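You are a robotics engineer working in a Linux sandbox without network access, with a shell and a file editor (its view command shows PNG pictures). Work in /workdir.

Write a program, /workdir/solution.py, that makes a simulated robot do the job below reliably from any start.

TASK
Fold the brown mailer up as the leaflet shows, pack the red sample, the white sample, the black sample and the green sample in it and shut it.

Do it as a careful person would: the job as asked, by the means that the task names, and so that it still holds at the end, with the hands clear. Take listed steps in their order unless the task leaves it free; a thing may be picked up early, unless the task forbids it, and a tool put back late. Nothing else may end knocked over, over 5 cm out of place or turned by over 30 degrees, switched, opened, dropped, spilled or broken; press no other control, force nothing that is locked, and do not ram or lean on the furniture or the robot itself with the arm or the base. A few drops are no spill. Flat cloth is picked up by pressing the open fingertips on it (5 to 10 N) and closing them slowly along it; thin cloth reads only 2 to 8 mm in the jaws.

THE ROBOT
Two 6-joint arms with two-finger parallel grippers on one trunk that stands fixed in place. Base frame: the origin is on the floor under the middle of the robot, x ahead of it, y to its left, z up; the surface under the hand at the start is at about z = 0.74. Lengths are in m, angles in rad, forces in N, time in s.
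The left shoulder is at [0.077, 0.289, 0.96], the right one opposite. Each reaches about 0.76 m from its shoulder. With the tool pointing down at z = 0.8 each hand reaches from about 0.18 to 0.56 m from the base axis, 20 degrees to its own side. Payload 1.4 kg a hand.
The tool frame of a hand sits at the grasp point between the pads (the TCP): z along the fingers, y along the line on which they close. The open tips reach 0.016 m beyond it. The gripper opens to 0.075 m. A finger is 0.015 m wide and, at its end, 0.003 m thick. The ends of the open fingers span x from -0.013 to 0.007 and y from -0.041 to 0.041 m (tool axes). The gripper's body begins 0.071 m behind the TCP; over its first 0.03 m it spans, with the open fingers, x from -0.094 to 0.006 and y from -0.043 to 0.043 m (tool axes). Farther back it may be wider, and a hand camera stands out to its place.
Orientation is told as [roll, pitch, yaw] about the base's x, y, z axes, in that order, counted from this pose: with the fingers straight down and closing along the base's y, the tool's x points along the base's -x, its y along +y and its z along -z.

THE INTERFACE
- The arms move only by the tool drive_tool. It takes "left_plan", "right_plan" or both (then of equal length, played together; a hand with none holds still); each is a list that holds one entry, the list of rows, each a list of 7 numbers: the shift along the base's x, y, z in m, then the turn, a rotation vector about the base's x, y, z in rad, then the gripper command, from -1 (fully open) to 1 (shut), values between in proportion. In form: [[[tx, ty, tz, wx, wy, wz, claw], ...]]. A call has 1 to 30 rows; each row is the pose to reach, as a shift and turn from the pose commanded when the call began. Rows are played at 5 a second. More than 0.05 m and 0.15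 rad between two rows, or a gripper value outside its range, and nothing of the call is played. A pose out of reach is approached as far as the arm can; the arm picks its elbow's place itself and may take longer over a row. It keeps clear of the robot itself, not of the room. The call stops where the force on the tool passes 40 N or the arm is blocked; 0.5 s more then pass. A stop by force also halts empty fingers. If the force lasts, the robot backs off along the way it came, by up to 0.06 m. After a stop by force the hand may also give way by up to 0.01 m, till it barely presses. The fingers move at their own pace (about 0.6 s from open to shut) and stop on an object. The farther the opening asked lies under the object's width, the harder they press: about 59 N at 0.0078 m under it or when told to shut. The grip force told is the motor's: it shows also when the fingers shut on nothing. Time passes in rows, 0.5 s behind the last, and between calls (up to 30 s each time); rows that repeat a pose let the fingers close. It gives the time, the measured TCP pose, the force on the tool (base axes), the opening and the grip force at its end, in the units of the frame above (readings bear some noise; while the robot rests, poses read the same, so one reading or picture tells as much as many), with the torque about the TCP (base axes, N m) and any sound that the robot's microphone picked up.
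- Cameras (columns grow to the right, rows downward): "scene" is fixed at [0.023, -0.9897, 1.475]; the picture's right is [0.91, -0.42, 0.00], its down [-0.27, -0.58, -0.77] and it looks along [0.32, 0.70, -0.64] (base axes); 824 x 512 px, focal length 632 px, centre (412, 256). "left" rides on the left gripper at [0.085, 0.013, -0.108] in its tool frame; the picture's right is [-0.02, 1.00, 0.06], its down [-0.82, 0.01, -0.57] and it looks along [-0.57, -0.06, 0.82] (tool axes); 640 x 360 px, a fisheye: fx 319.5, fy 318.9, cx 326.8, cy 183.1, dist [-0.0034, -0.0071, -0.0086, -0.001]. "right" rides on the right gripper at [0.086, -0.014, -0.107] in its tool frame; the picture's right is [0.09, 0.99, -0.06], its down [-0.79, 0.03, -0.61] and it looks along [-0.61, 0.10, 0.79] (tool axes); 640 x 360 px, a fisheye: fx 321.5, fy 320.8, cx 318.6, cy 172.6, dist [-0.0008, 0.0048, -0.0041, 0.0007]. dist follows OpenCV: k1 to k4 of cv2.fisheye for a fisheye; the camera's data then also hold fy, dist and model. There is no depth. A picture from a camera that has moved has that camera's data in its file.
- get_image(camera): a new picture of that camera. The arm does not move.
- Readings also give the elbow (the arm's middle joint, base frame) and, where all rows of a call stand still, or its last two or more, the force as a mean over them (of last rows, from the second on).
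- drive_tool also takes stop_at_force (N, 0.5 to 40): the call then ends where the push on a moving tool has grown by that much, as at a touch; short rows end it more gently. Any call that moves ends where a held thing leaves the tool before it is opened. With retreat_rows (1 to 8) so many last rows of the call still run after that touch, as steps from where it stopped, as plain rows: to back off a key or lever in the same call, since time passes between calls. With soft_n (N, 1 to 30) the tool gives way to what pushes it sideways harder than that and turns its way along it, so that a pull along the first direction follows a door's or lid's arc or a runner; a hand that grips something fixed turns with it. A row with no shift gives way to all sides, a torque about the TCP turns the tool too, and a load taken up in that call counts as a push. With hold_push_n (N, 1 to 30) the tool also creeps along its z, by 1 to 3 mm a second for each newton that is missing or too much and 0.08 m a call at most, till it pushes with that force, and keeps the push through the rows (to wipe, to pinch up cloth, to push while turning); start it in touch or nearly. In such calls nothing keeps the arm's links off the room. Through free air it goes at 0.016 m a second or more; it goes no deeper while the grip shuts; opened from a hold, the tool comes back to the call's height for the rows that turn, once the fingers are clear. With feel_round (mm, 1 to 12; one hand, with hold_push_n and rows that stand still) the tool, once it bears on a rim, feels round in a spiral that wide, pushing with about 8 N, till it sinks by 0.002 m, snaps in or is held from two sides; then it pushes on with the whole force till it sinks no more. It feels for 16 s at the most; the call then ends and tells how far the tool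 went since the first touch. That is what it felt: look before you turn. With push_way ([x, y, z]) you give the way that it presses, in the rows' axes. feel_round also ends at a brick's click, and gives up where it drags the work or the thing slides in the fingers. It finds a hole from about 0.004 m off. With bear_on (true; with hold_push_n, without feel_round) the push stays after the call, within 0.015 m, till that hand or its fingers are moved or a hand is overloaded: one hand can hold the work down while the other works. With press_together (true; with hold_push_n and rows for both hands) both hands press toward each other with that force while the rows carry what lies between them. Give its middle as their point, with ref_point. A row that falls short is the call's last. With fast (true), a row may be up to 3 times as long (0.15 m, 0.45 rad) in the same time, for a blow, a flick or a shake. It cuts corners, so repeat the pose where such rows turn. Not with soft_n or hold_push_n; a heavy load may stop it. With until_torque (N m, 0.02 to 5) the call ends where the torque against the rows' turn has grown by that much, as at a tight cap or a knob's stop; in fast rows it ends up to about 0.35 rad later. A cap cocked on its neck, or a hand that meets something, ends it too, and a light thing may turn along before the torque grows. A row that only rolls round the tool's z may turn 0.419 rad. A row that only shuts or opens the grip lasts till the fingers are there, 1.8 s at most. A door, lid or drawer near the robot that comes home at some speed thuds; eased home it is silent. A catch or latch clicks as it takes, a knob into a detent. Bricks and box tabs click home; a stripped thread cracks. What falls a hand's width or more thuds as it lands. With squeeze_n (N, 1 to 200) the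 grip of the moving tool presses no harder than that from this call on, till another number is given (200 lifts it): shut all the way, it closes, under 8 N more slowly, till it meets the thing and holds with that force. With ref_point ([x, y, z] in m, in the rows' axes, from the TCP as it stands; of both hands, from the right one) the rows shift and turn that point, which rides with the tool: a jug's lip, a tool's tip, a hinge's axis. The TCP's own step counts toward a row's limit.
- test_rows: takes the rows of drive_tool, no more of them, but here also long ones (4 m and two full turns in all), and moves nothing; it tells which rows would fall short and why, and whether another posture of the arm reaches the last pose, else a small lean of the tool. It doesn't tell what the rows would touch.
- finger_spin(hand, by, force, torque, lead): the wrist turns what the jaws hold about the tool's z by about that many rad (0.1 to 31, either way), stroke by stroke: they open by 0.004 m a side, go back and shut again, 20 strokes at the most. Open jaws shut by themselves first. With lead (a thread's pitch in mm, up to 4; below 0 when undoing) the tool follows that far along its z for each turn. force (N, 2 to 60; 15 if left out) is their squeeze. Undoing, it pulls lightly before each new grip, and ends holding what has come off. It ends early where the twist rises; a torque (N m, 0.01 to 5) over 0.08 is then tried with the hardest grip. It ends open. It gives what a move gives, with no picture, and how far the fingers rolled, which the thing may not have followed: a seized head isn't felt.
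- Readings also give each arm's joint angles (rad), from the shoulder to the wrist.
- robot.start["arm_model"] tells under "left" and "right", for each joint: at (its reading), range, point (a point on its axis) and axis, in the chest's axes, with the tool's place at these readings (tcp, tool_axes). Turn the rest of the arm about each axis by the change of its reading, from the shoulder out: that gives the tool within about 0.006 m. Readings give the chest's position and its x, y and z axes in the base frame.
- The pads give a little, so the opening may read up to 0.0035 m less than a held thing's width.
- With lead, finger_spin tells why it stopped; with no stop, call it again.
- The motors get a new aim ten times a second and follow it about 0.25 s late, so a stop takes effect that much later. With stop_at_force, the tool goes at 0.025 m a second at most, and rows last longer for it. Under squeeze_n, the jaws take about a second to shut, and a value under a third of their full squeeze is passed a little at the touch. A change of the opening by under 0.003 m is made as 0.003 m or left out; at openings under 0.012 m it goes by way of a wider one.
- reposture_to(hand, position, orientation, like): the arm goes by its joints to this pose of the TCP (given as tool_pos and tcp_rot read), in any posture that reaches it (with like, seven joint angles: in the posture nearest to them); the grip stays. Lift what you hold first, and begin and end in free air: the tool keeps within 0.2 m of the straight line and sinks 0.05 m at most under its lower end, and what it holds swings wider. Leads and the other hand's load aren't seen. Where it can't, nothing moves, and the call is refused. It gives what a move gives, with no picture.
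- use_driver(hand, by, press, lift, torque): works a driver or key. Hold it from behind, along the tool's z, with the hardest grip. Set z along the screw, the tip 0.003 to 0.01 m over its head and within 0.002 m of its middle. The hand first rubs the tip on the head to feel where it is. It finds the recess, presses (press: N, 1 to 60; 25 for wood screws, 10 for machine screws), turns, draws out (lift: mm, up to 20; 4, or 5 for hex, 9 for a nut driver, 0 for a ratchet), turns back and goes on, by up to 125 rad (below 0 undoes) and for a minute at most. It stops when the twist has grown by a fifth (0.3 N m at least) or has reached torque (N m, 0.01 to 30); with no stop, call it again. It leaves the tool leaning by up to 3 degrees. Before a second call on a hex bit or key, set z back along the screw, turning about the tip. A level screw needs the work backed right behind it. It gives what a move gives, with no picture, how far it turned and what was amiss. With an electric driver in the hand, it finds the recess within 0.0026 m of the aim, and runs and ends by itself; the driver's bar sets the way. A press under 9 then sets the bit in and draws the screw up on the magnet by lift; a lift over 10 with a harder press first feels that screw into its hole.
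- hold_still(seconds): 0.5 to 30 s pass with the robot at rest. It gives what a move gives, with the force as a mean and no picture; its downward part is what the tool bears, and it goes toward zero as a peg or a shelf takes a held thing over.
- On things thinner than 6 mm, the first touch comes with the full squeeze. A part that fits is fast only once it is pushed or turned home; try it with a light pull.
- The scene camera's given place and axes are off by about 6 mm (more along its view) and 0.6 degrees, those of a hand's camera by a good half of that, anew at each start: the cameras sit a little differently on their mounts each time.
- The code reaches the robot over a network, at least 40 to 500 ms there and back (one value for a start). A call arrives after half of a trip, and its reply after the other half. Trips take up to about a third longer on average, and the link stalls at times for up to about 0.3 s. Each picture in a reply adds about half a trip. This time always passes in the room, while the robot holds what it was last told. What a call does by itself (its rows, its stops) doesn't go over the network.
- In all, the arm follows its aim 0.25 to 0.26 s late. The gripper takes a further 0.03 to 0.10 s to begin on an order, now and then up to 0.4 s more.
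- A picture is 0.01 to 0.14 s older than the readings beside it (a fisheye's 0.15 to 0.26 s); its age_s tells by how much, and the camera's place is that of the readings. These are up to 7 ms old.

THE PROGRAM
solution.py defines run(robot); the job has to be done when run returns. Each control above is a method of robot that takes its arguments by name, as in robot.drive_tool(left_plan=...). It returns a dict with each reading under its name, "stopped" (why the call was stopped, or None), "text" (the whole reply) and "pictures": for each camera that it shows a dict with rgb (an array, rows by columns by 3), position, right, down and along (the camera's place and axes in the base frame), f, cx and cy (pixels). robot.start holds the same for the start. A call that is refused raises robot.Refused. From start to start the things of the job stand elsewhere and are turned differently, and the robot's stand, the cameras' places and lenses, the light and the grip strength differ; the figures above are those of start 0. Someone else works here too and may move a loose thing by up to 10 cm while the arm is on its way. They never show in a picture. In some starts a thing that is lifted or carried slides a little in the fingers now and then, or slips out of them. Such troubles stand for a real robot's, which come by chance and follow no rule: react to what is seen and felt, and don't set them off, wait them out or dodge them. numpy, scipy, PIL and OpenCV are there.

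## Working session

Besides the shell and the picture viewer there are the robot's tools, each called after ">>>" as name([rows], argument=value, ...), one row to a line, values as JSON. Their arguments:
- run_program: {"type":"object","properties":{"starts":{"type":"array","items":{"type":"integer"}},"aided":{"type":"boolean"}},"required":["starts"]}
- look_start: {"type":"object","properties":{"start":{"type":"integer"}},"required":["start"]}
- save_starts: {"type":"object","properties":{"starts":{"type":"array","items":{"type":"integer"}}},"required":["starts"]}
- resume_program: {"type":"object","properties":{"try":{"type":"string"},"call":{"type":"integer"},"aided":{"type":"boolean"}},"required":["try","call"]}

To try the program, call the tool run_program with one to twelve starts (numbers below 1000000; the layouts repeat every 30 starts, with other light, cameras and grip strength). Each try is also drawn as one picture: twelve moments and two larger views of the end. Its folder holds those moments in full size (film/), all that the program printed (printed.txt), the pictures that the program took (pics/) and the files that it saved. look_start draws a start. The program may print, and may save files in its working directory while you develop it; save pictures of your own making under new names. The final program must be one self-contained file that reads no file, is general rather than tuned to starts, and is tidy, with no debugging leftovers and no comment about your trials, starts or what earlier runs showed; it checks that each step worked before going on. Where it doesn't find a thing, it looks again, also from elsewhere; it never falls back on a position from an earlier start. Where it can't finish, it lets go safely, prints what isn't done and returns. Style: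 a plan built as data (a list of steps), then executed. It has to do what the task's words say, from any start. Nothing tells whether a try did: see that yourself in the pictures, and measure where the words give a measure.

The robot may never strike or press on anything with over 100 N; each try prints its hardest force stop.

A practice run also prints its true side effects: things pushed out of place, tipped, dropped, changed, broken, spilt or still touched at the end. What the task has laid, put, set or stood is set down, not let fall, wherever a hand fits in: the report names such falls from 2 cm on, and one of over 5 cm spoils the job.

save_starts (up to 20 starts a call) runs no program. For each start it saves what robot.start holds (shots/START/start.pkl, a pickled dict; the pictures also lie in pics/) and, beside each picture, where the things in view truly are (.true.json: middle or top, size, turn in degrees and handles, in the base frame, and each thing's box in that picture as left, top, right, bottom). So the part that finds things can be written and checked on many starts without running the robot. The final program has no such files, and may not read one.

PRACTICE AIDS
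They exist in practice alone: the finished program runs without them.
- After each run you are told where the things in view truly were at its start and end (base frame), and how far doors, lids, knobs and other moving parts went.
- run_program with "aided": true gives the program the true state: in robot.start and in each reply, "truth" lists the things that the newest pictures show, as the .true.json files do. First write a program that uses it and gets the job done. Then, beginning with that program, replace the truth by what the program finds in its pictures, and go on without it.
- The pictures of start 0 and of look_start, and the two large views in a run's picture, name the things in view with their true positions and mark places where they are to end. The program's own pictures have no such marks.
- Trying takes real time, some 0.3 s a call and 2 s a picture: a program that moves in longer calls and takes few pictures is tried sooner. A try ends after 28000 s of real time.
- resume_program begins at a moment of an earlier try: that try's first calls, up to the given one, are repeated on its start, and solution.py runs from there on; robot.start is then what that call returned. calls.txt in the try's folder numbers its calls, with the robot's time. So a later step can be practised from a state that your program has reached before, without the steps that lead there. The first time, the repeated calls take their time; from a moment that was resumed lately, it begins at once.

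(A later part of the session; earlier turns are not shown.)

```bash
cd /workdir && dev/o 070; cat dev/tr | head -50
```

```text
15:58
== 070_start2
!! The mailer is folded, packed and shut.
#328 694s 17 shut the lid | [377  -2   1 743] err[ 0.1 -0.  -0.2  1.2] F89 B91 LID91 TK89
== 070_start4
   spy black False None true [ 603.  278. -161.  739.]
!! move samples out of the way: the black sample is not where it was seen
   spy black True [631.7 305.2  19.9] true [ 628.  301. -160.  739.]
#67 123s 1 move samples out of
   spy red True [ 379.8 -220.7   89.4] true [ 385. -220.   90.  739.]
#231 513s 12 pack the red samp
   fit 0.07 [376.2 -12.4  -0.2]
   #281 left hand out of reach, approached as far as the arm can: row 6 (row 6: the arm 
!! pack the black sample: a pose was out of reach
   fit 0.09 [346.4 -55.7  47.5]
!! pack the black sample: no way to take the black sample
   fit 0.34 [ 281.6 -132.6   69.9]
#304 646s 14 pack the black sa
!! pack the green sample: no way to take the green sample
   fit 0.69 [ 288.6 -143.8   78.6]
!! pack the green sample: no way to take the green sample
   #319 left hand out of reach, approached as far as the arm can: row 17 (row 17: the ar
   #319 right hand out of reach, approached as far as the arm can: row 17 (row 17: the a
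!! pack the green sample: a pose was out of reach
   #327 left hand out of reach, approached as far as the arm can: row 17 (row 17: the ar
   #327 right hand out of reach, approached as far as the arm can: row 17 (row 17: the a
!! pack the green sample: a pose was out of reach
   #332 left hand out of reach, approached as far as the arm can: row 2 (row 2: the arm 
   #333 right hand out of reach, approached as far as the arm can: row 1 (row 1: the arm
#334 719s 15 pack the green sa
#334 719s 15 pack the green sample | [ 289 -144   79  733] err[-10.4 -55.8  22.6 -29.3] F90 B91 TK1 lW-22
== 070_start15
   gauge left front ear 96 true 89.9
#74 133s 4 fold the left front
!! build the box: the tabs of the right side have not clicked home
   fit 0.13 [397.3  -9.3 -14.2]
   fit 0.09 [ 340.  -114.7   19.9]
!! build the box: the mailer was not seen
   fit 0.07 [400.2  -3.9 -15.4]
   fit 0.10 [ 340.9 -113.    21.1]
!! build the box: the mailer was not seen
   fit 0.13 [397.3 -10.  -14.2]
   fit 0.09 [ 341.8 -113.4   21.5]
!! build the box: the mailer was not seen
#186 413s 10 build the box | [
#186 413s 10 build the box | [377  -4   0 753] err[ 97.2 111.9  -2.4 -39.4] F48 B41 rfe84 rO52 rT26 rI66
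== 070_start16
   #135 stopped in row 13 (right hand): the force on the tool passed its limit at 41 N (
!! build the box: stopped in row 13 (right hand): the force on the tool passed its limit at 4
   #137 right hand out of reach, approached as far as the arm can: row 1 (row 1: joint 4
   #140 right hand out of reach, approached as far as the arm can: row 1 (row 1: joint 4
   fit 0.52 [404.1  66.7   3.1]
   fit 0.54 [419.8  66.9   3.2]
   gauge front 38 true 50.6
!! build the box: the front wall does not come up
   #194 stopped in row 11 (right hand): the force on the tool passed its limit at 40 N (
!! build the box: the left side is not in the fingers
#217 554s 10 build the box | [
!! The mailer is folded, packed and shut.
#380 941s 17 shut the lid | [379  22  -1 746] err[ 0.4 -0.   0.1 -0.6] B91 LID91 TK89
== 070_start19
   spy white False None true [630. 140. 139. 755.]
#25 48s 0 find the mailer and 
   fit 0.08 [416.8  56.1 -96.1]
   fit 0.09 [407.4  57.7 -74.2]
   fit 0.08 [397.4  46.2 -53.4]
   fit 0.10 [405.3  42.7 -39.6]
   fit 0.15 [396.8  22.9 -24.6]
#96 205s 2 slide the mailer be
   spy black False None true [405. 468. 149. 755.]
!! pack the black sample: the black sample is not where it was seen
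#320 783s 14 pack the black sa
!! The mailer is folded, packed and shut.
#388 959s 17 shut the lid | [374   3   0 749] err[-0.4  0.6 -0.3  0.6] F89 B91 LID91 TK89
== 070_start20
   spy red True [462.8 345.7  -6.1] true [469. 342.  -6. 739.]
#32 69s 1 move samples out of 
   gauge left back ear 96 true 89.3
#80 166s 5 fold the left back 
   gauge front 54 true 88.2
!! build the box: it does not look done
   gauge front 54 true 89.4
!! build the box: the right side does not stand
   fit 0.06 [368.    3.5   9.3]
   gauge front 50 true 89.5
!! build the box: the tabs of the left side have not clicked home
   fit 0.67 [456.7  29.9 -21.2]
   gauge front 34 true 89.5
!! build the box: the tabs of the left side have not clicked home
#239 594s 10 build the box | [
#239 594s 10 build the box | [457  30 -21 734] err[27.7 -0.1 -4.2  1.7] F90 B89 lO90 lT86 lI94 rO90 rT95 rI84
== 070_start24
   spy red True [582.3 449.4  89.5] true [580. 446.  89. 746.]
#204 451s 12 pack the red samp
   spy white True [ 349.5 -172.    88.3] true [ 349. -168.   89.  746.]
   fit 0.24 [374.9  36.8  -5.3]
   spy white True [ 344.2 -170.6   89.3] true [ 349. -168.   89.  746.]
#233 503s 13 pack the white sa
!! pack the black sample: the black sample does not lie ready
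!! pack the black sample: the black sample does not lie ready
!! pack the black sample: the black sample does not lie ready
!! pack the black sample: the black sample does not lie ready
#442 912s 14 pack the black sa
#442 912s 14 pack the black sample | [358  36 -13 740] err[-0.5 -0.7  0.1  1.6] F90
== 070_start25
   spy green True [ 517.6 -261.2   64.6] true [ 516. -257.   64.  747.]
   spy green True [ 503.2 -302.1   63.6] true [ 502. -298.   63.  747.]
#43 100s 1 move samples out of
   #223 stopped in row 4 (right hand): the held thing left the tool; the commanded pose 
!! pack the red sample: the red sample is not in the fingers
   spy red False None true [ 427. -167.  -94.  747.]
   spy red False None true [ 427. -167.  -94.  747.]
   spy red False None true [ 427. -167.  -94.  747.]
!! pack the red sample: the red sample cannot be seen
   spy red False None true [ 427. -167.  -94.  747.]
   spy red False None true [ 427. -167.  -94.  747.]
   spy red False None true [ 427. -167.  -94.  747.]
!! pack the red sample: the red sample cannot be seen
   spy red False None true [ 427. -167.  -94.  747.]
   spy red False None true [ 427. -167.  -94.  747.]
   spy red False None true [ 427. -167.  -94.  747.]
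!! pack the red sample: the red sample cannot be seen
#294 695s 12 pack the red samp
#294 695s 12 pack the red sample | [390   1   0 742] err[0.1 0.2 0.3 2.8] F90 B90
#!/usr/bin/env python
"tr RUN a b [w]: tips in mailer frame (w: world), forces, gaps per call; truth changes"
exec(open('/workdir/dev/load.py').read())
L=getlog(sys.argv[1]); a,b=map(int,sys.argv[2:4]); AB={"front wall": "F", "back wall": "B", "lid": "LID", "tuck flap": "TK"}; seen={}
for h in SIDE:
    for k, v in (("lid wing", "W"), ("front ear", "fe"), ("back ear", "be"), ("outer wall", "O"), ("wall top", "T"), ("inner wall", "I")): AB[f"{h} {k}"] = h[0] + v
I=lambda v:','.join('%d'%round(x) for x in v)
for e in L:
    o=''
    if 'left_tool_pos' in e and 'state' in e:
        y=eyes_at(e); M=shift(z=-y.table) if 'w' in sys.argv[4:] else inv(y.mailer()); q=jts(e); o='\n%d %s'%(e['n'],e.get('where','')[:9])
        for h in SIDE:
            v=np.r_[carry(M@y.tool(h,q[h]),TIP),e[h+'_opening']*1000,e[h+'_ft_force']]
            if abs(v-seen.get(h,0)).max()>2.5 and 'q' not in sys.argv[4:]: o+=' %s %s g%.0f'%(h[0].upper(),I(v[:3]),v[3])+(' F'+I(v[4:]) if abs(v[4:]).max()>3.5 else ''); seen[h]=v
        o+=' '+(e['stopped'] or '')[:70]+''.join(re.findall('heard.*',e['text']))+' |'
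    for t in e.get('truth',[]):
        k=t['name'].replace('brown mailer ','')
        if k in AB and abs(t['now']-seen.get(k,0))>2.5: o+=' %s%d'%(AB[k],round(t['now'])); seen[k]=t['now']
        if k=='brown mailer' or 'sample' in k:
            v=np.r_[np.multiply(t['centre'],1000),wrap(t['yaw']+90*(k=='brown mailer')),t.get('tilt',0)]
            if abs(v-seen.get(k,0)).max()>1.5: o+=' %s(%s)'%('M' if k=='brown mailer' else k[:3],I(v)); seen[k]=v
    if a<=e['n']<=b: print(o,end='')
print()
```

```bash
cd /workdir && cat src/55_carry.py src/50_job.py
```

```text
# ---------------------------------------------------------------- carrying samples

SQUEEZE, HOVER, MARGINS = 15, 55, (0, -4, -8)
Grip = namedtuple("Grip", "hand twist lean ahead", defaults=[0])
SLOTS = [(x, side * 42, lean, ahead) for x, lean, ahead in ((29, 38, -8), (-21, 22, 0)) for side in (1, -1)]
DOORSTEPS = ((0, 215), (0, 185), (30, 200), (-30, 200), (0, 245))


def on_sample(job, spot, grip, rise=0, gap=WIDEST, press=0):
    frame = shift(*spot[:2], job.eyes.table) @ turn(z=spot[2] + grip.twist)
    return placed(frame, aim((grip.ahead, 0, 6 + rise), tilt(0, grip.lean), gap, force=(0, 0, -press)))


def clearance(job, hand, things, path):
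    """About how many mm the arm has to spare along a path; things is a tree of points to keep off."""
    least = np.inf
    for goal in path:
        balls = arm_balls(hand, goal.pose, goal.gap)
        middles, radii = balls[:, :3], balls[:, 3]
        height = middles[:, 2] - radii - job.eyes.table
        clutter = np.maximum(job.table.room(middles) - radii - 10 + height / 7, height - 275) / 2
        least = min(least, 3 * (job.eyes.joints(hand, goal.pose)[1] - 2), before_trunk(balls) - 5, clutter.min(),
                    height[radii > 12].min() - 8, (things.query(middles)[0] - radii).min() - 2)
    return least


def plan_carry(job, colour, targets):
    """A grip on the sample and the first of the target spots to which it can be carried."""
    spot = job.samples[colour]
    others = [place for name, place in job.samples.items() if name != colour]
    card = carry(job.eyes.mailer(), card_points(job.folds, 10))
    things = cKDTree(np.vstack([card[card[:, 2] > job.eyes.table + 5], np.zeros((1, 3)),
                                *(sample_points(place, job.eyes.table + SAMPLE[2])[0] for place in others)]))
    hand = job.nearer_hand(spot)
    room_for = partial(clearance, job, hand, things)
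    options = []
    for twist, cost in ((0, 0), (90, 15), (14, 20), (-14, 20), (27, 35), (-27, 35)):
        for grip in (Grip(hand, twist + half, lean) for half in (0, 180) for lean in (0, 15, -15, 30, -28, 42)):
            room = room_for([on_sample(job, spot, grip)])
            if room > min(MARGINS):
                room = min(room, room_for(way_to(job, spot, grip)))
                awkward = cost + abs(grip.lean) / 2 + abs(wrap(spot[2] + grip.twist)) / 15
                options.append((awkward - min(room, 25), room, grip))
    for margin in MARGINS:
        for _, room, grip in sorted(options):
            for target in targets if room > margin else ():
                if (room_for([on_sample(job, target, grip)]) > margin + 8
                        and room_for(way_to(job, target, grip) + skim(job, spot, target, grip)) > margin):
                    return grip, target
    raise Trouble(f"no way to take the {colour} sample")


def way_to(job, spot, grip):
    """From the hand's home to where it hovers over a spot and sees it, coming down only at the end."""
    hover = on_sample(job, spot, grip._replace(ahead=grip.ahead - max(grip.lean, 0) / 2), HOVER)
    home = placed(np.eye(4), HOME, SIDE[grip.hand])
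    return [home, *job.hands.swing(grip.hand, hover._replace(pose=shift(-10, 0, 45) @ hover.pose), home), hover]


def skim(job, start, end, grip):
    """The way of a held sample from one spot to another, level and low over the table."""
    start, end = (on_sample(job, spot, grip, 28, 0) for spot in (start, end))
    return [goal._replace(pose=shift(z=end.pose[2, 3] - goal.pose[2, 3]) @ goal.pose)
            for goal in [start] + job.hands.swing(grip.hand, end, start)]


def take(job, colour, grip):
    """Go to the sample, look at it closely and grip it. Returns the spot where it lies."""
    before = job.samples[colour]
    way = way_to(job, before, grip)
    job.visit(HOME, np.eye(4))
    job.hands.move({grip.hand: way}, 200, 0.2)
    job.spy_closely(grip.hand, colour, before)
    if colour not in job.samples or any(abs(job.samples[colour] - before) > 15):
        job.hands.move({grip.hand: way[::-1]}, 200)
        raise Trouble(f"the {colour} sample is not where it was seen")
    spot = job.samples.pop(colour)
    job.hands.move({grip.hand: [on_sample(job, spot, grip, rise) for rise in (30, 18, 9, 3, 0)]}, wait=0.2)
    job.hands.move({grip.hand: [on_sample(job, spot, grip, gap=0)]}, wait=0.8, squeeze_n=SQUEEZE)
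    still_held(job, colour, grip)
    return spot


def still_held(job, colour, grip):
    width = SAMPLE[0 if grip.twist % 180 == 90 else 1]
    need(abs(job.hands.gap(grip.hand) - width) < 6, f"the {colour} sample is not in the fingers")


def put(job, spot, grip, height, gap, way_out):
    """Set the held sample down, open to the gap, rise and go on along the way out."""
    at = partial(on_sample, job, spot, grip)
    job.hands.move({grip.hand: [at(height + 8, 0), at(height + 3, 0), at(height, 0, 1.5)]}, 80, 0.2)
    job.hands.move({grip.hand: [at(height, gap)] * 4 + [at(height + 20, gap), at(height + 35, gap)]}, 80)
    job.hands.move({grip.hand: way_out}, squeeze_n=200)


def move_sample(job, colour, targets):
    """Carry a sample to the first target spot that can be reached."""
    grip, target = plan_carry(job, colour, targets)
    spot = take(job, colour, grip)
    job.hands.move({grip.hand: skim(job, spot, target, grip)})
    still_held(job, colour, grip)
    way = way_to(job, target, grip)[::-1]
    put(job, target, grip, 0, WIDEST, way[:1] * 2)
    seen = job.spy_closely(grip.hand, colour, target + (0, 0, wrap(grip.twist, 90)))
    job.hands.move({grip.hand: way}, 200)
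    need(seen, f"the {colour} sample is not where it was put")


def in_room(spot, x, y, yaw):
    """A spot given in the frame of another spot, in the room."""
    return np.r_[lay_out(spot, [(x, y, 0)])[0, 0, :2], spot[2] + yaw]


def lay_ready(job, colour, side):
    """Bring the sample to lie square beside the box."""
    doorsteps = np.array([in_room(job.eyes.spot, x, side * y, 90) for x, y in DOORSTEPS])
    targets = [spot + (0, 0, yaw + half) for yaw in (0, 45, 135, 90) for spot in doorsteps for half in (0, 180)]
    for _ in range(4):
        if any(norm(off[:2]) < 15 and abs(wrap(off[2], 180)) < 12 for off in job.samples[colour] - doorsteps):
            return
        move_sample(job, colour, targets)
    raise Trouble(f"the {colour} sample does not lie ready")


def pack(job, colour):
    """Take the sample by its ends and set it into a free corner of the box."""
    take_stock(job)
    hand = job.nearer_hand(job.samples[colour])
    lay_ready(job, colour, SIDE[hand])
    job.inspect()
    in_box = partial(in_room, job.eyes.spot)
    taken = np.array([(0, 0, 0), *job.packed.values()])

    def worth(slot):
        return min(norm((taken - in_box(*slot[:2], 0))[:, :2], axis=1).min(), 42), slot[1] * SIDE[hand]

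    x, y, lean, ahead = max(SLOTS, key=worth)
    slot, grip = in_box(x, y, 90), Grip(hand, -90, lean, ahead)
    job.samples[colour][2] = slot[2] + wrap(job.samples[colour][2] - slot[2], 180)
    spot = take(job, colour, grip)
    for *stations, speed in (((spot, 25), (in_box(x - 15, SIDE[hand] * 200, 90), 82), 150),
                             ((in_box(x - 10, y, 90), 82), (slot, 45), 120)):
        job.hands.move({hand: [on_sample(job, place, grip, rise, 0) for place, rise in stations]}, speed)
        still_held(job, colour, grip)
    put(job, slot, grip, CARD, 69, [on_sample(job, in_box(x - 15, y, 90), grip, 110, 69)])


def is_packed(job, colour):
    views = job.inspect()
    spots = np.array([in_room(job.eyes.spot, *spot) for spot in grid(range(-42, 43, 12), range(-72, 73, 12), range(0, 180, 30))])
    spot, match = find_packed(views[:2], colour, job.eyes.table + CARD, spots)
    if match > 0.3:
        job.packed[colour] = spot
        job.samples.pop(colour, None)
    return colour in job.packed


# ---------------------------------------------------------------- the job and what is known about it

CAMERAS = ("left", "right", "scene")
HOME = aim((260, 270, 930), gap=WIDEST)
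LOOKOUT = aim((-70, 125, 170), tilt(0, 8, -10), WIDEST)
SURVEY = [aim(place, tilt(*attitude), WIDEST) for place, attitude in (
    ((250, 300, 970), (0, 0, 0)), ((260, 100, 970), (0, 0, 0)), ((400, 170, 950), (0, 0, 60)),
    ((350, 150, 880), (40, 0, 85)), ((330, 100, 860), (25, 0, 0)), ((380, 200, 940), (0, 0, -80)))]
SEARCH = [HOME, aim((400, 260, 920), tilt(0, 10, 30), WIDEST), aim((330, 200, 930), tilt(0, 15, -40), WIDEST)]
CLOSE_UPS = [aim(place, tilt(*attitude), WIDEST) for place, attitude in (
    ((-20, 160, 70), (45, 5, 0)), ((20, 130, 110), (55, 0, 88)), ((-70, 130, 60), (0, 0, 0)),
    ((0, 130, 50), (-10, 27, 0)), ((-10, 170, 130), (25, 5, -75)))]
ANYWHERE = grid(np.arange(170, 760, 14), np.arange(-640, 641, 14), np.arange(0, 180, 45))
NEARBY = grid(range(-24, 25, 8), range(-24, 25, 8), range(-24, 25, 12))


class Job:
    def __init__(self, robot):
        self.eyes = Eyes()
        self.hands = Hands(robot, self.eyes)
        self.folds = dict.fromkeys(PANELS, 0)
        self.samples, self.packed = {}, {}
        self.table = self.route = self.berth = None

    def go(self, hand, path, other=None, **options):
        """Lead a hand along aims in the mailer's frame, and the other hand along other if that is given."""
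        paths = {hand: path, OTHER[hand]: other}
        self.hands.move({hand: [placed(self.eyes.mailer(), goal, SIDE[hand]) for goal in path]
                         for hand, path in paths.items() if path}, **options)

    def visit(self, goal, frame=None, hands=SIDE):
        """Swing the hands through free air to an aim in a frame, the mailer's unless one is given."""
        frame = self.eyes.mailer() if frame is None else frame
        pressing = {hand: self.hands.aims[hand] for hand in hands if self.hands.aims[hand].wrench.any()}
        if pressing:
            self.hands.move({hand: [Aim(shift(z=rise) @ goal.pose, goal.gap, np.zeros(6)) for rise in (0, 5, 15, 60)]
                             for hand, goal in pressing.items()})
        self.hands.move({hand: self.hands.swing(hand, placed(frame, goal, SIDE[hand])) for hand in hands}, 220, 0.2)

    def look(self, cameras=CAMERAS):
        views = [self.hands.view(camera) for camera in cameras]
        self.eyes.develop(views)
        return views

    def locate(self, views, panels=PANELS):
        """Bring the mailer's place up to date by the outline of these panels."""
        before = self.eyes.spot
        share = self.eyes.fit(views, self.folds, panels)
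        if share < 0.55:
            first = self.eyes.spot
            for view in views:
                view.slack = np.zeros(6)
            self.eyes.develop(views)
            around = before + grid(np.arange(-120, 121, 20), np.arange(-120, 121, 20), np.arange(-40, 41, 10))
            self.eyes.state[Eyes.SPOT] = self.eyes.seek(views, self.folds, around, (10, 10, 5))[0]
            again = self.eyes.fit(views, self.folds, panels, (30, 20, 12, 8, 5, 3, 3))
            if again < max(share, 0.3):
                self.eyes.state[Eyes.SPOT] = first if share > 0.3 else before
            need(max(share, again) > 0.3, "the mailer was not seen")

    def inspect(self):
        """Look at the box from the lookout, and bring its place up to date."""
        self.visit(LOOKOUT)
        views = self.look()
        self.locate(views, BODY)
        return views

    def nearer_hand(self, spot):
        return "left" if spot[1] > self.berth[1] else "right"

    def gauge(self, views, name, low, high, step=4):
        """Bring the angle of a crease up to date."""
        self.folds.update(self.eyes.likeliest(views, self.folds, [{name: angle} for angle in range(low, high + 1, step)]))
        return self.folds[name]

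    def spy(self, views, colour, spots=ANYWHERE, step=(6, 6, 18)):
        """Note where a sample lies on the table, if the views show it near one of the spots."""
        spot, match = find_sample(views, colour, self.eyes.table, spots, step)
        self.samples.pop(colour, None)
        if match > (0.29 if colour == "white" else 0.15):
            self.samples[colour] = spot
        return colour in self.samples

    def spy_closely(self, hand, colour, spot):
        """As spy, with the camera of a hand that hovers over the spot, and in the light that is there."""
        views = self.look([hand])
        around = grid(range(-60, 61, 5), range(-60, 61, 5), [self.eyes.table])
        views[0].balance(palest(views, lay_out(spot, around)[0], 60))
        return self.spy(views, colour, spot + NEARBY, (4, 4, 8))

    def holds_card(self, hand, name):
        need(0.7 < self.hands.gap(hand) < 6, f"the {name} is not in the fingers")

    def let_go(self):
        """Stop pressing, open, draw the fingers out and go home, as far as each of that can be done."""
        slack = {hand: Aim(self.hands.pose(hand), goal.gap, np.zeros(6)) for hand, goal in self.hands.aims.items()}
        loose = {hand: goal._replace(gap=max(goal.gap, min(self.hands.gap(hand) + 30, WIDEST)))
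                 for hand, goal in slack.items()}
        with suppress(Trouble):
            self.hands.move({hand: [slack[hand]] + [loose[hand]] * 3 for hand in SIDE}, squeeze_n=200)
        for hand, goal in loose.items():
            poses = [goal.pose @ shift(z=-back) for back in (0, 20, 50, 80, 110)]
            poses = [goal.pose] + [pose for pose in poses if self.eyes.joints(hand, pose)[1] > 1]
            poses.append(shift(z=max(self.eyes.table + 130 - poses[-1][2, 3], 0)) @ poses[-1])
            with suppress(Trouble):
                self.hands.move({hand: [goal._replace(pose=pose) for pose in poses]}, 100)
        for hand in SIDE:
            with suppress(Trouble):
                self.visit(HOME, np.eye(4), [hand])


# ---------------------------------------------------------------- finding things


def survey(job):
    """Find the flat blank and the samples, learn the arms' errors and map the table."""
    eyes, views = job.eyes, []
    for goal in SURVEY:
        job.visit(goal, np.eye(4))
        views += [job.hands.view(camera) for camera in (SIDE if views else CAMERAS)]
    eyes.fit_mounts(views)
    eyes.develop(views)
    places = np.arange(220, 620, 30), np.arange(-300, 301, 30)
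    guesses = [eyes.seek(views, {}, grid(*places, np.arange(yaw, yaw + 60, 15)), (15, 15, 7))
               for yaw in range(-150, 180, 60)]
    for spot, _ in sorted(guesses, key=lambda guess: -guess[1]):
        eyes.state[Eyes.SPOT] = *spot[:2], wrap(spot[2])
        if eyes.fit(views, {}, spans=(40, 30, 20, 12, 8, 5, 3, 3), learn=True) > 0.6:
            break
    else:
        raise Trouble("the flat mailer was not seen")
    for colour in COLOURS:
        job.spy(views, colour)
    take_stock(job)
    job.table = Table(views, eyes.mailer(), list(job.samples.values()))


def take_stock(job):
    """Look all over the table, from one place after another, for the samples whose place is not known."""
    views = []
    missing = [colour for colour in COLOURS if colour not in {**job.samples, **job.packed}]
    for goal in SEARCH:
        if missing:
            job.visit(goal, np.eye(4))
            views += job.look()
            missing = [colour for colour in missing if not job.spy(views, colour)]
    need(not missing, f"the {' and the '.join(missing)} sample cannot be seen")
```

```bash
cd /workdir && dev/tr 070_start25 215 240; dev/tr 070_start4 262 290; cat dev/pics | head -30; grep -n "" runs/070_start25/calls.txt | sed -n 222,245p | cut -c1-100
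```

```text
218 visit L -129,272,187 g74 R -131,-270,188 g75  |
219 take R -30,-217,59 g75  |
221 take R -17,-216,4 g75  |
222 take R -18,-216,3 g61  |
223 pack R 6,-199,88 g50 stopped in row 4 (right hand): the held thing left the tool; the comma | red(427,-167,747,-94,180)
224 start_afr R 6,-199,88 g32  |
225 start_afr R 7,-200,88 g14  |
226 pack R 7,-199,88 g0  |
227 let_go R 7,-199,88 g30  |
228 let_go L -129,269,268 g74  |
229 let_go R -62,-199,174 g30  |
230 visit L -129,269,189 g74  |
231 visit R -132,-271,188 g74  |
232 visit L -69,125,170 g74 R -70,-123,170 g74  |
236 visit L -130,271,188 g74 R -131,-270,188 g74  |
240 visit L 11,259,179 g74 R 11,-261,179 g74  |

262 take L 180,333,61 g75  |
264 take L 187,338,5 g75  |
265 take L 187,338,2 g42  | bla(555,330,739,-158,0)
266 move_samp L -30,201,32 g42  | M(329,-40,732,32,0) red(381,-56,742,121,0) whi(334,-86,742,-60,0) bla(346,188,771,93,0) lW3
267 put L -34,201,2 g42 R -138,-253,197 g75  | bla(342,187,742,92,1)
268 put L -31,199,40 g75  | M(327,-46,732,34,0) red(380,-60,742,123,0) whi(334,-92,742,-58,0) bla(343,188,739,92,0)
269 put L -29,208,60 g75  |
271 move_samp L -112,289,198 g75  |
272 visit L -70,126,173 g75 R -70,-123,169 g75  | M(331,-56,732,34,0) red(383,-71,742,123,0) whi(337,-102,742,-58,0) LID3
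276 visit L 122,312,198 g75 R -182,-138,197 g75  |
277 take L 152,195,60 g75  |
279 take L 152,195,4 g75  |
280 take L 152,195,3 g62  | bla(344,190,739,92,0)
281 pack L 89,162,76 g62  | M(323,-68,732,40,0) red(376,-77,742,129,0) whi(333,-113,742,-52,0) bla(310,127,812,118,1)
282 start_afr  |
283 let_go L 105,150,78 g75  | M(327,-70,732,39,0) red(380,-80,742,128,0) whi(337,-115,742,-53,0) bla(331,123,739,109,0)
284 let_go L 20,171,162 g75  | M(307,-77,732,49,0) red(360,-77,742,138,0) whi(324,-119,742,-43,0)
285 let_go R -182,-140,277 g75  |
286 visit L 122,312,198 g75  |
287 visit R -180,-137,198 g75  |
288 visit L -71,126,170 g75 R -70,-125,171 g75  | M(306,-113,732,61,0) red(357,-103,742,149,0) whi(329,-151,742,-32,0)
#!/usr/bin/env python
"pics RUN n n n ... : pictures of these calls with the model outline; or a-b"
exec(open('/workdir/dev/load.py').read())
L=getlog(sys.argv[1]); ns=[]
for a in sys.argv[2:]:
    if a[0].isdigit(): r=list(map(int,a.split('-'))); ns+=[e['n'] for e in L if r[0]<=e['n']<=r[-1] and len(e['pictures'])==1]
ims=[]
for n in ns:
    e=[x for x in L if x['n']==n][0]; y=eyes_at([x for x in L if x['n']>n and x['call']!='get_image'][0] if any(x['n']>n and x['call']!='get_image' for x in L) else e); v=viewat(L,n,y); im=cv2.imdecode(list(e['pictures'].values())[0]['rgb'],1)
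    if 'raw' not in sys.argv:
        for name,pose in panel_poses(e['folds']).items():
            for u in v.project(carry(y.mailer()@pose,EDGES[name][0])): cv2.circle(im,tuple(np.int32(np.clip(u,-999,9999)).tolist()),0,(0,0,255),-1)
    if v.camera=='scene':
        c=np.int32(np.clip(v.project(carry(y.mailer(),(20,0,50))),(176,99),(824-176,512-99))); im=cv2.resize(im[c[1]-99:c[1]+99,c[0]-176:c[0]+176],(640,360),interpolation=cv2.INTER_CUBIC)
    cv2.putText(im,'%d %s'%(n,v.camera),(5,20),0,.6,(255,255,0),2); ims.append(im)
c=1 if len(ims)==1 else 2 if len(ims) in(2,4) else 3 if len(ims)<13 else 4
sheet(ims,c,{1:800,2:640,3:520,4:400}[c])
222:222 566.6 s drive_tool
223:223 569.0 s drive_tool
224:224 570.2 s reposture_to
225:225 571.4 s reposture_to
226:226 573.0 s drive_tool
227:227 575.2 s drive_tool
228:228 577.8 s drive_tool
229:229 580.9 s drive_tool
230:230 582.5 s drive_tool
231:231 585.4 s drive_tool
232:232 587.9 s drive_tool
233:233 588.4 s get_image
234:234 589.1 s get_image
235:235 589.9 s get_image
236:236 592.8 s drive_tool
237:237 593.5 s get_image
238:238 594.2 s get_image
239:239 595.0 s get_image
240:240 598.1 s drive_tool
241:241 598.6 s get_image
242:242 599.4 s get_image
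243:243 600.2 s get_image
244:244 605.2 s drive_tool
245:245 605.7 s get_image
```

View /workdir/runs/070_start25/film.png

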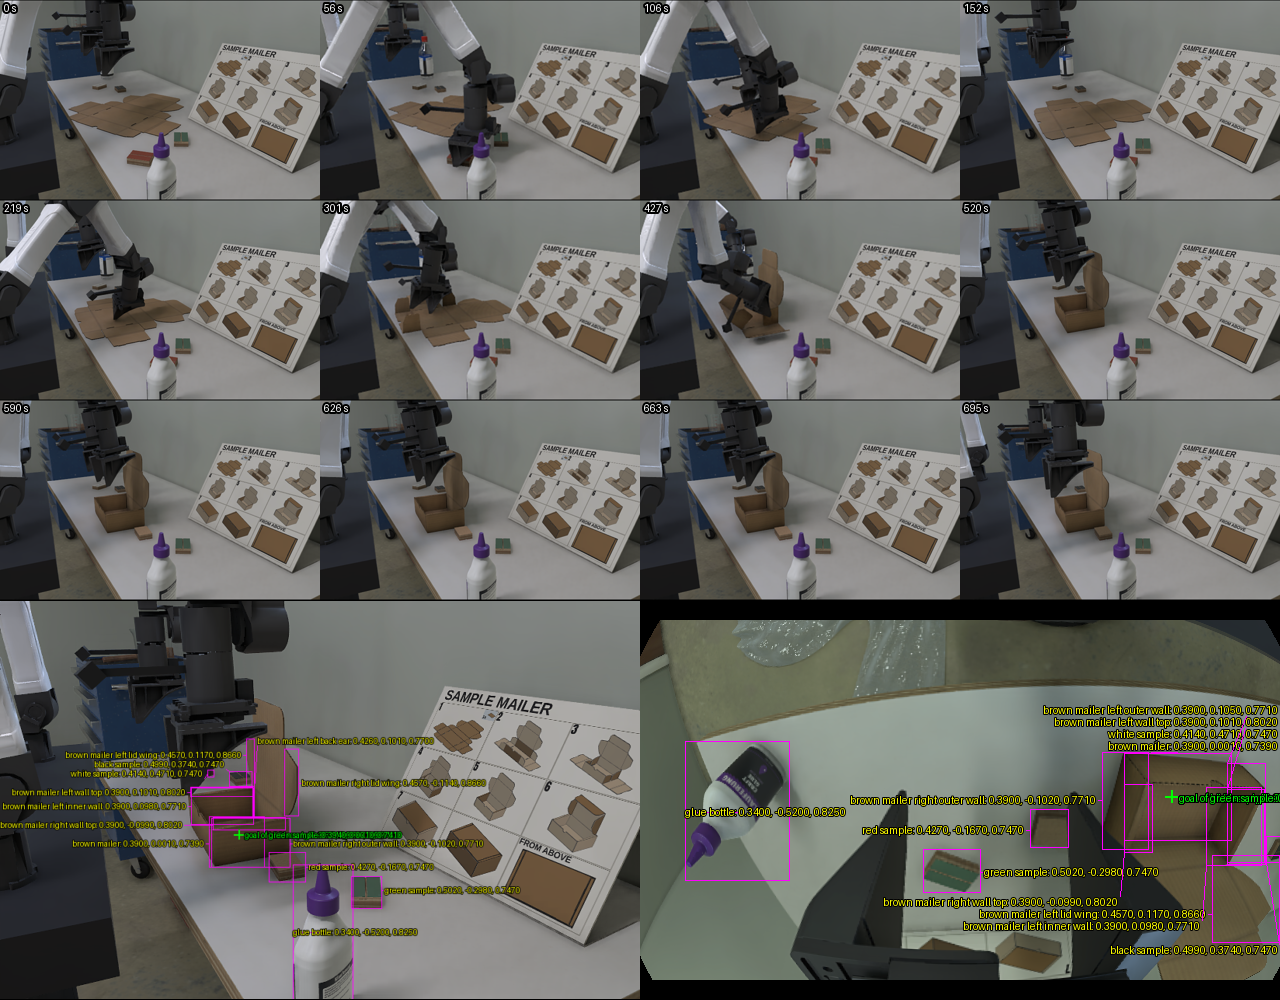

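```bash
cd /workdir && cat src/60_fold.py src/40_hands.py
```

```text
# ---------------------------------------------------------------- folding the box

EAR_AT = {"front": -90, "back": 82}


def pin(place, attitude, force):
    return [aim((*place, z), attitude, force=(0, 0, -push)) for z, push in ((80, 0), (8, 0), (2, 0), (2, force))]


def pin_blank(job, hand):
    """Hold the blank down with this hand, unless it does so already, and see where it lies."""
    if job.hands.aims[hand].wrench[2] > -20:
        job.visit(LOOKOUT, hands=[OTHER[hand]])
        job.go(hand, pin((0, 30), tilt(25), 24))
        job.locate(job.look([OTHER[hand], "scene"]), lying_flat(job))


def lying_flat(job):
    return [name for name, pose in panel_poses(job.folds).items() if np.allclose(pose, np.eye(4))]


def round_crease(x, y, z, angle, radius, inward, push=0, down=0, rise=0, lean=0, gap=0, point=(2, -3, 16)):
    """A fingertip on a circle about a crease that runs along x, pushing toward the crease."""
    return aim((x, y + radius * cos(angle), z + radius * sin(angle) + rise), tilt(inward, lean), gap, point,
               (0, -push * cos(angle), -down - push * sin(angle)))


def pry(at, length, inward, follow, top, rise):
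    """Push on a flat panel's cut edge, and lift it by friction while the finger tips along with it."""
    path = [at(0, length + 7, inward, rise=height) for height in (60, 25, 10, 3)]
    for out, push, down in ((6, 0, 2), (0, 5, 2.5), (0, 2, 6), (0, 6, 5)):
        path += [at(0, length + out, inward, push, down)] * 3
    path += [at(0, length, inward, 6, 1), at(2, length, inward, 6)]
    return path + [at(angle, length, inward - follow * angle, 6, rise=rise * min(1, angle / 30))
                   for angle in np.linspace(7, top, 6)]


def fold_ear(job, hand, end):
    """Pry an ear off the table, slide under it and fold it right over, so that it springs back to upright."""
    pin_blank(job, OTHER[hand])
    x = EAR_AT[end]
    edge = partial(round_crease, x, 100, -CARD / 2, lean=4 * (end == "back"))

    def under(angle, radius=44, down=0, point=(2, -3, 16)):
        return round_crease(x, 100, 0, angle, radius, np.interp(angle, (30, 110), (45, 0)), 0, down, 0, x / 8, 0, point)

    job.go(hand, pry(edge, 60, 3, 0.46, 50, 0) + [edge(50, 73, -20), edge(25, 76, 20), under(7, 74, point=(2, 3, 16))])
    job.go(hand, [under(5, 66), under(6, 58), under(8, 50), under(17, 47),
                  *map(under, (35, 60, 85, 110, 135, 152, 161, 166, 169)), under(171, down=1.5), under(172, down=3.5),
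                  *[under(174, down=6)] * 3, *map(under, (160, 135, 110)), under(100, 80)])
    job.folds[f"{hand} {end} ear"] = 88


def ear_stands(job, hand, end):
    job.visit(LOOKOUT, hands=[hand])
    return job.gauge(job.look([hand, "scene"]), f"{hand} {end} ear", 0, 104, 8) > 60


def curl_side(job, hand):
    """Bend the end of a side up a little, so that a finger can get under it later."""
    pin_blank(job, OTHER[hand])
    edge = partial(round_crease, -30, 168, -CARD / 2, gap=WIDEST, point=(2, WIDEST / 2, 16))
    job.go(hand, pry(edge, 66, 6, 0.6, 62, 8), wait=1)
    job.go(hand, [edge(62, 80, -31, rise=8), edge(40, 96, 0, rise=40)])
    job.folds[f"{hand} top"] = 8


def side_curls(job, hand):
    job.visit(LOOKOUT, hands=[hand])
    return job.gauge(job.look([hand, "scene"]), f"{hand} top", 0, 30, 2) > 8


def on_ear(end, wall, lean, gap=0, rise=0, ear=88, down=0, torque=0):
    """The fingers on an upright ear of the front or back wall, by which they turn that wall."""
    way, reach, height = (1, 42, 39) if end == "back" else (-1, 28, 42)
    bend = turn(y=-way * wall) @ turn(x=ear - 90)
    return aim(carry(shift(64 * way, 100) @ bend, (reach * way, 0, height)), bend @ tilt(0, lean), gap, (0, 0, 4 + rise),
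               (0, 0, -down), (0, -way * torque, 0))


# The hand's lean against the wall, the angle to bend to, the seconds there, and the angle that the wall then keeps.
STROKES = {"front": [(10, 40, 2, 18), (38, 68, 2, 35), (60, 89, 8, 51)], "back": [(4, 52, 2, 21), (-18, 74, 2, 33)]}


def lift_wall(job, end, lean, top, seconds):
    start = job.folds[end]
    at = partial(on_ear, end, lean=lean)
    ear = 76 if end == "back" else 72
    job.go("right", [on_ear(end, start, lean + 7 * (end == "back"), 30, 45), at(start, gap=30)] + [at(start)] * 3)
    job.holds_card("right", f"{end} ear")
    job.go("right", [at(start + (top - start) * share, ear=88 + (ear - 88) * min(1, 1.5 * share), down=3, torque=220)
                     for share in np.linspace(0.1, 1, 5)], wait=seconds)


def crease_walls(job):
    """Bend the front and back walls up by their right ears, a stroke at a time, till they keep a slant."""
    job.visit(LOOKOUT, hands=["left"])
    job.go("left", pin((-12, 8), tilt(22, 24), 15), [aim((-90, 120, 110), gap=30)])
    for end, strokes in STROKES.items():
        for lean, top, seconds, kept in strokes:
            if job.folds[end] < kept - 8:
                lift_wall(job, end, lean, top, seconds)
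                at = partial(on_ear, end, kept, lean)
                job.go("right", [on_ear(end, (top + kept) / 2, lean, ear=82), at(), at(30), at(30),
                                 on_ear(end, kept, lean + 3, 30, 30)])
                job.folds[end] = kept


def on_ears(wall, rise=0, push=0, down=0, both=False):
    """The slanting edge of one open finger on the front ear; once that is upright, the other is on the back ear."""
    place = carry(shift(-64, 100, rise) @ turn(y=wall), (-55, 0, 42))
    return aim(place, tilt(42, 0, 90), 37, (-16, 22, -3.3), (push, 0, -down), contact=(-16, 0 if both else 22, -3.3))


def stand_walls(job):
    """Stand both walls up, and leave the left hand holding them by their ears."""
    crease_walls(job)
    lift_wall(job, "back", -30, 87, 0)
    back = partial(on_ear, "back", 87, -30)
    job.go("right", [back(ear=76, down=12, torque=220)])
    job.go("left", [aim((-12, 8, 2), tilt(22, 24)), aim((-12, 8, 100), tilt(22, 24)), aim((-40, 100, 120), tilt(30, 0, 45), 37)])
    for push in (3, 4, 5):
        job.go("left", [on_ears(55, 35), on_ears(50, 12), on_ears(50, 4)])
        job.go("left", [on_ears(50), on_ears(51, 0, push / 2, 4), on_ears(53, 0, push, 8), on_ears(62, 0, push - 1, 8),
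                        on_ears(75, 0, push - 2, 8), on_ears(88, 0, 0, 8), on_ears(90, 0, 0, 18, both=True)], wait=0.2)
        if norm(job.hands.shortfall("left")[:2]) < 14:
            break
        job.go("left", [on_ears(80), on_ears(70, 35)])
    else:
        raise Trouble("the front wall does not come up")
    job.go("right", [back(ear=80), back(ear=95), back(ear=92), back(30, ear=92), back(30, ear=92), back(30, 50, ear=92),
                     aim((-8, 200, 100), tilt(20, 30))])
    job.folds.update(front=90, back=90)


def astride(gap, z, y=99.7, down=0):
    return aim((-8, y, z), tilt(0, 27), gap, force=(0, 0, -down))


def roll_side(job, hand):
    """Raise a side, roll it over the ears, pinch it flat and press its tabs home."""
    def pushing(y, z, inward, lean, gap=0, force=(0, 0, 0)):
        return aim((-8, y, z), tilt(inward) @ tilt(0, lean), gap, (2, -gap / 2 - 2, 15), force)

    def raising(angle, radius, *rest):
        return pushing(103 + radius * cos(angle) + 2 * sin(angle), radius * sin(angle) - 2 * cos(angle), *rest)

    def rolling(angle, radius, gap, push=2):
        return pushing(98 + radius * cos(angle) + 2 * sin(angle), 65 + radius * sin(angle) - 2 * cos(angle), 0, 27, gap,
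                       (0, -push * sin(angle), push * cos(angle)))

    path = [pushing(*row, 10) for row in ((244, 60, 12), (243, 18, 12), (242, 10, 14), (240, 7, 16), (230, 7, 22),
                                          (220, 7, 26))]
    path += [raising(*row) for row in ((18.5, 113, 28, 10), (40, 105, 32, 20), (65, 98, 25, 27, 20),
                                       (80, 102, 15, 27, 45), (92, 106, 8, 27, 70))]
    job.go(hand, path + [rolling(115, 42, 75), rolling(140, 42, 75), rolling(160, 42, 75), rolling(180, 44, 72)])
    job.go(hand, [rolling(200, 46, 65), rolling(220, 48, 52), rolling(235, 52, 42, 0),
                  astride(36, 12, 88, 3), astride(34, 10, 90, 3)], wait=0.4)
    for _ in range(4):
        job.hands.make_up_height(hand)
        job.go(hand, [astride(0, 9)], wait=1)
        need(5 < job.hands.gap(hand) < 16, f"the {hand} side is not in the fingers")
        job.go(hand, [astride(0, 9)] * 4 + [astride(0, 9, down=18), astride(0, 4, down=25)], wait=0.8, squeeze_n=10)
        if "click" in job.hands.heard:
            break
        job.go(hand, [astride(0, 4), *[astride(22, 4, 95)] * 2, astride(22, 11, 95)], wait=0.4, squeeze_n=200)
    else:
        raise Trouble(f"the tabs of the {hand} side have not clicked home")
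    job.go(hand, [astride(0, 4, down=2), astride(30, 4, 97), astride(30, 4, 97), astride(30, 85, 97)], squeeze_n=200)
    job.folds.update({f"{hand} {part}": 90 for part in ("outer", "top", "inner", "front ear", "back ear")})


def press_side(job, hand):
    """Lay the slanting edges of both fingers across the top of a side, and bear down on it."""
    def on_top(rise, down=0):
        return aim((-10, 98, 66 + rise), tilt(38, 0, 90), 58, (-16, 0, -3.3), (0, 0, -down))

    job.go(hand, [on_top(25), on_top(5), on_top(0), on_top(0, 10)])
    need(job.hands.shortfall(hand)[2] < 15, f"the {hand} side does not stand")
    job.go(hand, [on_top(0, 24)], wait=0.4)


def build_box(job):
    if job.folds["right outer"] > 80:
        press_side(job, "right")
    else:
        stand_walls(job)
        roll_side(job, "right")
        press_side(job, "right")
        job.go("left", [on_ears(90), on_ears(90, 30), aim((-20, 180, 120), tilt(22, 10, 45))])
    roll_side(job, "left")
    press_side(job, "left")


def box_stands(job):
    views = job.inspect()
    return all([job.gauge(views, name, 2, 90) > 80 for name in ("front", "back", "left outer", "right outer")])


def berth_box(job):
    """Take the box by a side and slide it to where both hands reach its lid."""
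    for _ in range(4):
        start = job.eyes.spot
        if all(abs(start - job.berth) < (5, 10, 2.5)):
            return
        hand = "left" if start[1] + job.berth[1] > 0 else "right"
        job.visit(HOME, np.eye(4), [OTHER[hand]])
        job.go(hand, [astride(40, 100), astride(40, 32), astride(0, 32)], wait=0.8, squeeze_n=SQUEEZE)
        job.eyes.state[Eyes.SPOT] = job.berth
        job.go(hand, [astride(0, 33)], speed=60, wait=0.2)
        job.go(hand, [astride(40, 32)] * 3 + [astride(40, 100)], squeeze_n=200)
        job.inspect()
    raise Trouble("the box does not follow the hand")


# ---------------------------------------------------------------- moving the hands

Aim = namedtuple("Aim", "pose gap wrench")


class Trouble(Exception):
    """A step has not gone as it should."""


def need(condition, otherwise):
    if not condition:
        raise Trouble(otherwise)


def tilt(inward=0, forward=0, spin=0):
    """An attitude of the hand, counted from fingers down; the fingers then point inward and forward."""
    return turn(y=-forward) @ turn(x=-inward) @ turn(z=spin)


def aim(place, attitude=np.eye(4), gap=0, point=TIP, force=(0, 0, 0), torque=(0, 0, 0), contact=None):
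    """The hand with this point of it at the place, exerting a force there (or at contact) and a torque."""
    pose = shift(*place) @ attitude @ DOWN @ shift(*np.negative(point))
    lever = pose[:3, :3] @ (contact or point)
    return Aim(pose, gap, np.r_[force, np.cross(lever, force) + torque])


def placed(frame, goal, side=1):
    """An aim, given in this frame and mirrored if side is -1, in the room."""
    mirror = np.diag([1, side, 1, 1])
    axes = (frame @ mirror)[:3, :3]
    return Aim(frame @ mirror @ goal.pose @ mirror, goal.gap, np.r_[axes @ goal.wrench[:3], side * axes @ goal.wrench[3:]])


def blend(first, second, share):
    return Aim(between(first.pose, second.pose, share), *(a + (b - a) * share for a, b in zip(first[1:], second[1:])))


def strides(first, second, longest, widest):
    step = change(first, second)
    return max(norm(step[:3]) / longest, norm(step[3:]) / widest)


class Hands:
    """Moves the tools to their true aims. The joints are springs, so a force is made by aiming beyond."""

    def __init__(self, robot, eyes):
        self.robot, self.eyes, self.reading = robot, eyes, robot.start
        self.sent, self.aims, self.drift, self.heard = {}, {}, {}, ""
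        for hand in SIDE:
            self.start_afresh(hand, self.gap(hand))

    def gap(self, hand):
        return 1000 * self.reading[f"{hand}_opening"]

    def joints(self, hand):
        roll, pitch, yaw = np.degrees(self.reading[f"{hand}_tcp_rot"])
        place = np.multiply(self.reading[f"{hand}_tool_pos"], 1000)
        return joints_for(hand, shift(*place) @ turn(z=yaw) @ turn(y=pitch) @ turn(x=roll) @ DOWN)[0]

    def pose(self, hand):
        return self.eyes.tool(hand, self.joints(hand))

    def shortfall(self, hand):
        return carry(self.aims[hand].pose, TIP) - carry(self.pose(hand), TIP)

    def start_afresh(self, hand, gap):
        """Command the pose that the hand has, so that the pose from which the next rows count is known."""
        with suppress(self.robot.Refused):
            self.robot.reposture_to(hand=hand, position=list(self.reading[f"{hand}_tool_pos"]),
                                    orientation=list(self.reading[f"{hand}_tcp_rot"]),
                                    like=list(self.reading[f"{hand}_joint angles"]))
        self.sent[hand] = links(hand, self.joints(hand))[-1]
        self.aims[hand] = Aim(self.pose(hand), gap, np.zeros(6))
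        self.drift[hand] = self.joints(hand), np.zeros(6)

    def view(self, camera):
        picture = self.robot.get_image(camera=camera)["pictures"][camera]
        return View(camera, picture, {hand: self.joints(hand) for hand in SIDE}, {hand: self.gap(hand) for hand in SIDE})

    def swing(self, hand, goal, start=None):
        """The way to an aim on which all joints turn evenly."""
        start = start or self.aims[hand]
        first, last = (self.eyes.joints(hand, end.pose)[0] for end in (start, goal))
        count = int(strides(start.pose, goal.pose, 80, 13) + abs(last - first)[5] / 60) + 1
        return [blend(start, goal, share)._replace(pose=self.eyes.tool(hand, first + (last - first) * share))
                for share in np.arange(1, count) / count] + [goal]

    def move(self, paths, speed=150, wait=0, **options):
        """Lead each hand along its list of aims, in step with the other, then wait for so many seconds."""
        rows = [{hand: self.aims[hand] for hand in paths}]
        for index in range(max(map(len, paths.values()))):
            legs = {hand: (rows[-1][hand], path[min(index, len(path) - 1)]) for hand, path in paths.items()}
            count = int(np.ceil(max(max(strides(a.pose, b.pose, speed / 5, 7.5), abs(b.gap - a.gap) / 25,
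                                        norm(b.wrench[:3] - a.wrench[:3]) / 6, 1) for a, b in legs.values()) - 1e-6))
            rows += [{hand: blend(*leg, (row + 1) / count) for hand, leg in legs.items()} for row in range(count)]
        rows = rows[1:] + rows[-1:] * round(5 * wait)
        self.heard = ""
        while rows:
            rows = self.play(rows, options)

    def make_up_height(self, hand):
        """Press or lift a little more till the hand, which rubs on something, is at the height of its aim."""
        for _ in range(4):
            goal, low = self.aims[hand], self.shortfall(hand)[2]
            if abs(low) > 2:
                self.move({hand: [goal._replace(wrench=goal.wrench + np.eye(6)[2] * np.clip(low / 2.5, -2, 3))]}, wait=0.2)

    def command(self, hand, goal):
        """The pose to ask for: beyond the aim by what the friction and the wanted force take up."""
        joints = self.eyes.joints(hand, goal.pose)[0]
        before, way = self.drift[hand]
        way = np.clip(way + 2 * (joints - before), -1, 1)
        self.drift[hand] = joints, way
        joints = joints + way * JOINT_LAG + joint_torques(hand, joints, goal.wrench) / JOINT_STIFFNESS
        pose = links(hand, np.clip(joints, *JOINT_RANGE))[-1]
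        return shift(x=max(0, -before_trunk(arm_balls(hand, pose, goal.gap)))) @ pose

    def play(self, rows, options):
        """Send the rows, and return those that are left if the robot breaks off."""
        orders, last = [], self.sent
        for index, row in enumerate(rows):
            poses = {hand: self.command(hand, goal) for hand, goal in row.items()}
            count = 1 + int(max(strides(last[hand], poses[hand], 49, 8.4) for hand in row))
            orders += [(index, {hand: between(last[hand], poses[hand], (part + 1) / count) for hand in row})
                       for part in range(count)]
            last = poses
        for first in range(0, len(orders), 30):
            batch = orders[first:first + 30]
            plans = {f"{hand}_plan": [[self.order(hand, poses[hand], rows[index][hand].gap) for index, poses in batch]]
                     for hand in rows[0]}
            try:
                self.reading = self.robot.drive_tool(**plans, **options)
            except self.robot.Refused as refusal:
                raise Trouble(refusal) from refusal
            text, stopped = self.reading["text"], self.reading["stopped"]
            self.heard += "".join(re.findall(r"heard:.*", text))
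            if stopped or "out of reach" in text:
                number = re.search(r"row (\d+)", stopped or text)
                index = batch[min(int(number[1]), len(batch)) - 1 if number else 0][0]
                return self.take_up(rows[index:], stopped)
            self.sent.update(batch[-1][1])
            self.aims.update(rows[batch[-1][0]])
        return []

    def take_up(self, rows, stopped):
        """The rows to go on with after a finger has lost touch, or after a jolt while pressing."""
        holding = {hand: goal for hand, goal in self.aims.items() if hand not in rows[0]}
        for hand, goal in {**(holding if stopped else {}), **rows[0]}.items():
            self.start_afresh(hand, goal.gap)
        need(stopped, "a pose was out of reach")
        rows = [{**holding, **row} for row in rows]
        if "left the tool" not in stopped:
            hand = "left" if "left hand" in stopped else "right"
            need("force" in stopped and norm(rows[0][hand].wrench[:3]) > 3, stopped)
            rows = [{**row, hand: row[hand]._replace(wrench=0.75 * row[hand].wrench)} for row in rows]
        return [{**self.aims, **holding}] * 2 + rows

    def order(self, hand, pose, gap):
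        step = change(self.sent[hand], pose)
        return np.r_[step[:3] / 1000, np.radians(step[3:]), np.clip(1 - 2 * gap / WIDEST, -1, 1)].tolist()
```

```bash
cd /workdir && grep -n "^#" runs/070_start15/out.txt | sed -n 9,12p | cut -c1-200; dev/tr 070_start15 128 168
```

```text
10:#103 208s 8 fold the right back ear | [377  -4   0 753] err[ 0.2 -3.1 -0.4  2.6] rbe89
11:#109 220s 9 curl the right side | [377  -4   0 753] err[ 0.2 -3.1 -0.4  2.6] rT17 rI6
22:#186 413s 10 build the box | [377  -4   0 753] err[ 97.2 111.9  -2.4 -39.4] F48 B41 rfe84 rO52 rT26 rI66

128 crease_wa R 66,-103,71 g30  | rbe87 B32
129 lift_wall R 78,-100,44 g2  |
130 lift_wall R 32,-108,32 g2 F-2,0,8  | rbe76 B84
131 stand_wal R 30,-110,27 g2 F-10,-2,17  |
132 stand_wal L -40,101,121 g36 R 30,-110,27 g2 F-5,-1,12  |
133 stand_wal L -46,71,74 g37  |
134 stand_wal L 0,74,54 g36 F-2,1,17  |
135 stand_wal R -8,-201,100 g0  | F81
136 roll_side R -8,-91,67 g72  | rT64 rI27 rO90 rfe94 rbe90
137 roll_side R -5,-87,15 g34  | rI94 rfe91 rT61
138 make_up_h R -13,-90,5 g34  | rI98
139 make_up_h  |
140 make_up_h  |
141 make_up_h  |
142 roll_side R -11,-101,6 g8  | rI119
143 roll_side R -16,-104,-5 g9 F-3,5,24  |
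144 roll_side R -9,-93,10 g22  | rI112 rT56
145 roll_side R -9,-101,9 g8  | rI120 rT59
146 roll_side R -14,-103,-5 g9 F-2,4,23  |
147 roll_side R -8,-94,9 g22  | rI112 rT56
148 make_up_h  |
149 roll_side R -8,-100,8 g8  | rI121 rT59
150 roll_side R -14,-104,-2 g9 F-5,5,25  |
151 roll_side R -8,-93,9 g22  | rI112 rT56
152 roll_side R -8,-100,9 g8  | rI121 rT58
153 roll_side R -13,-103,-5 g9 F-2,5,22  |
154 roll_side R -9,-93,10 g22  | rI112 rT56
155 let_go L 3,69,66 g66 F0,-1,4 R -8,-89,12 g52  | M(380,-7,750,0,0) rI96 rT44
156 let_go L 0,148,137 g66  | M(378,-12,750,0,0) rI91 F78 B78
157 let_go R -63,-96,110 g51  | M(317,-19,844,0,7) rI98 rT34
158 visit L -117,272,179 g75  | M(313,-20,842,1,14)
159 visit R -116,-267,177 g75  | M(280,-116,792,2,41) rfe84 rI66 rT26 rO52 F48 B41
160 visit L -70,123,170 g75 R -71,-124,170 g75  |
164 let_go  |
165 let_go L -86,123,281 g75  |
166 let_go R -88,-124,279 g75  |
167 visit L -119,274,177 g75  |
168 visit R -116,-267,177 g75  |
```

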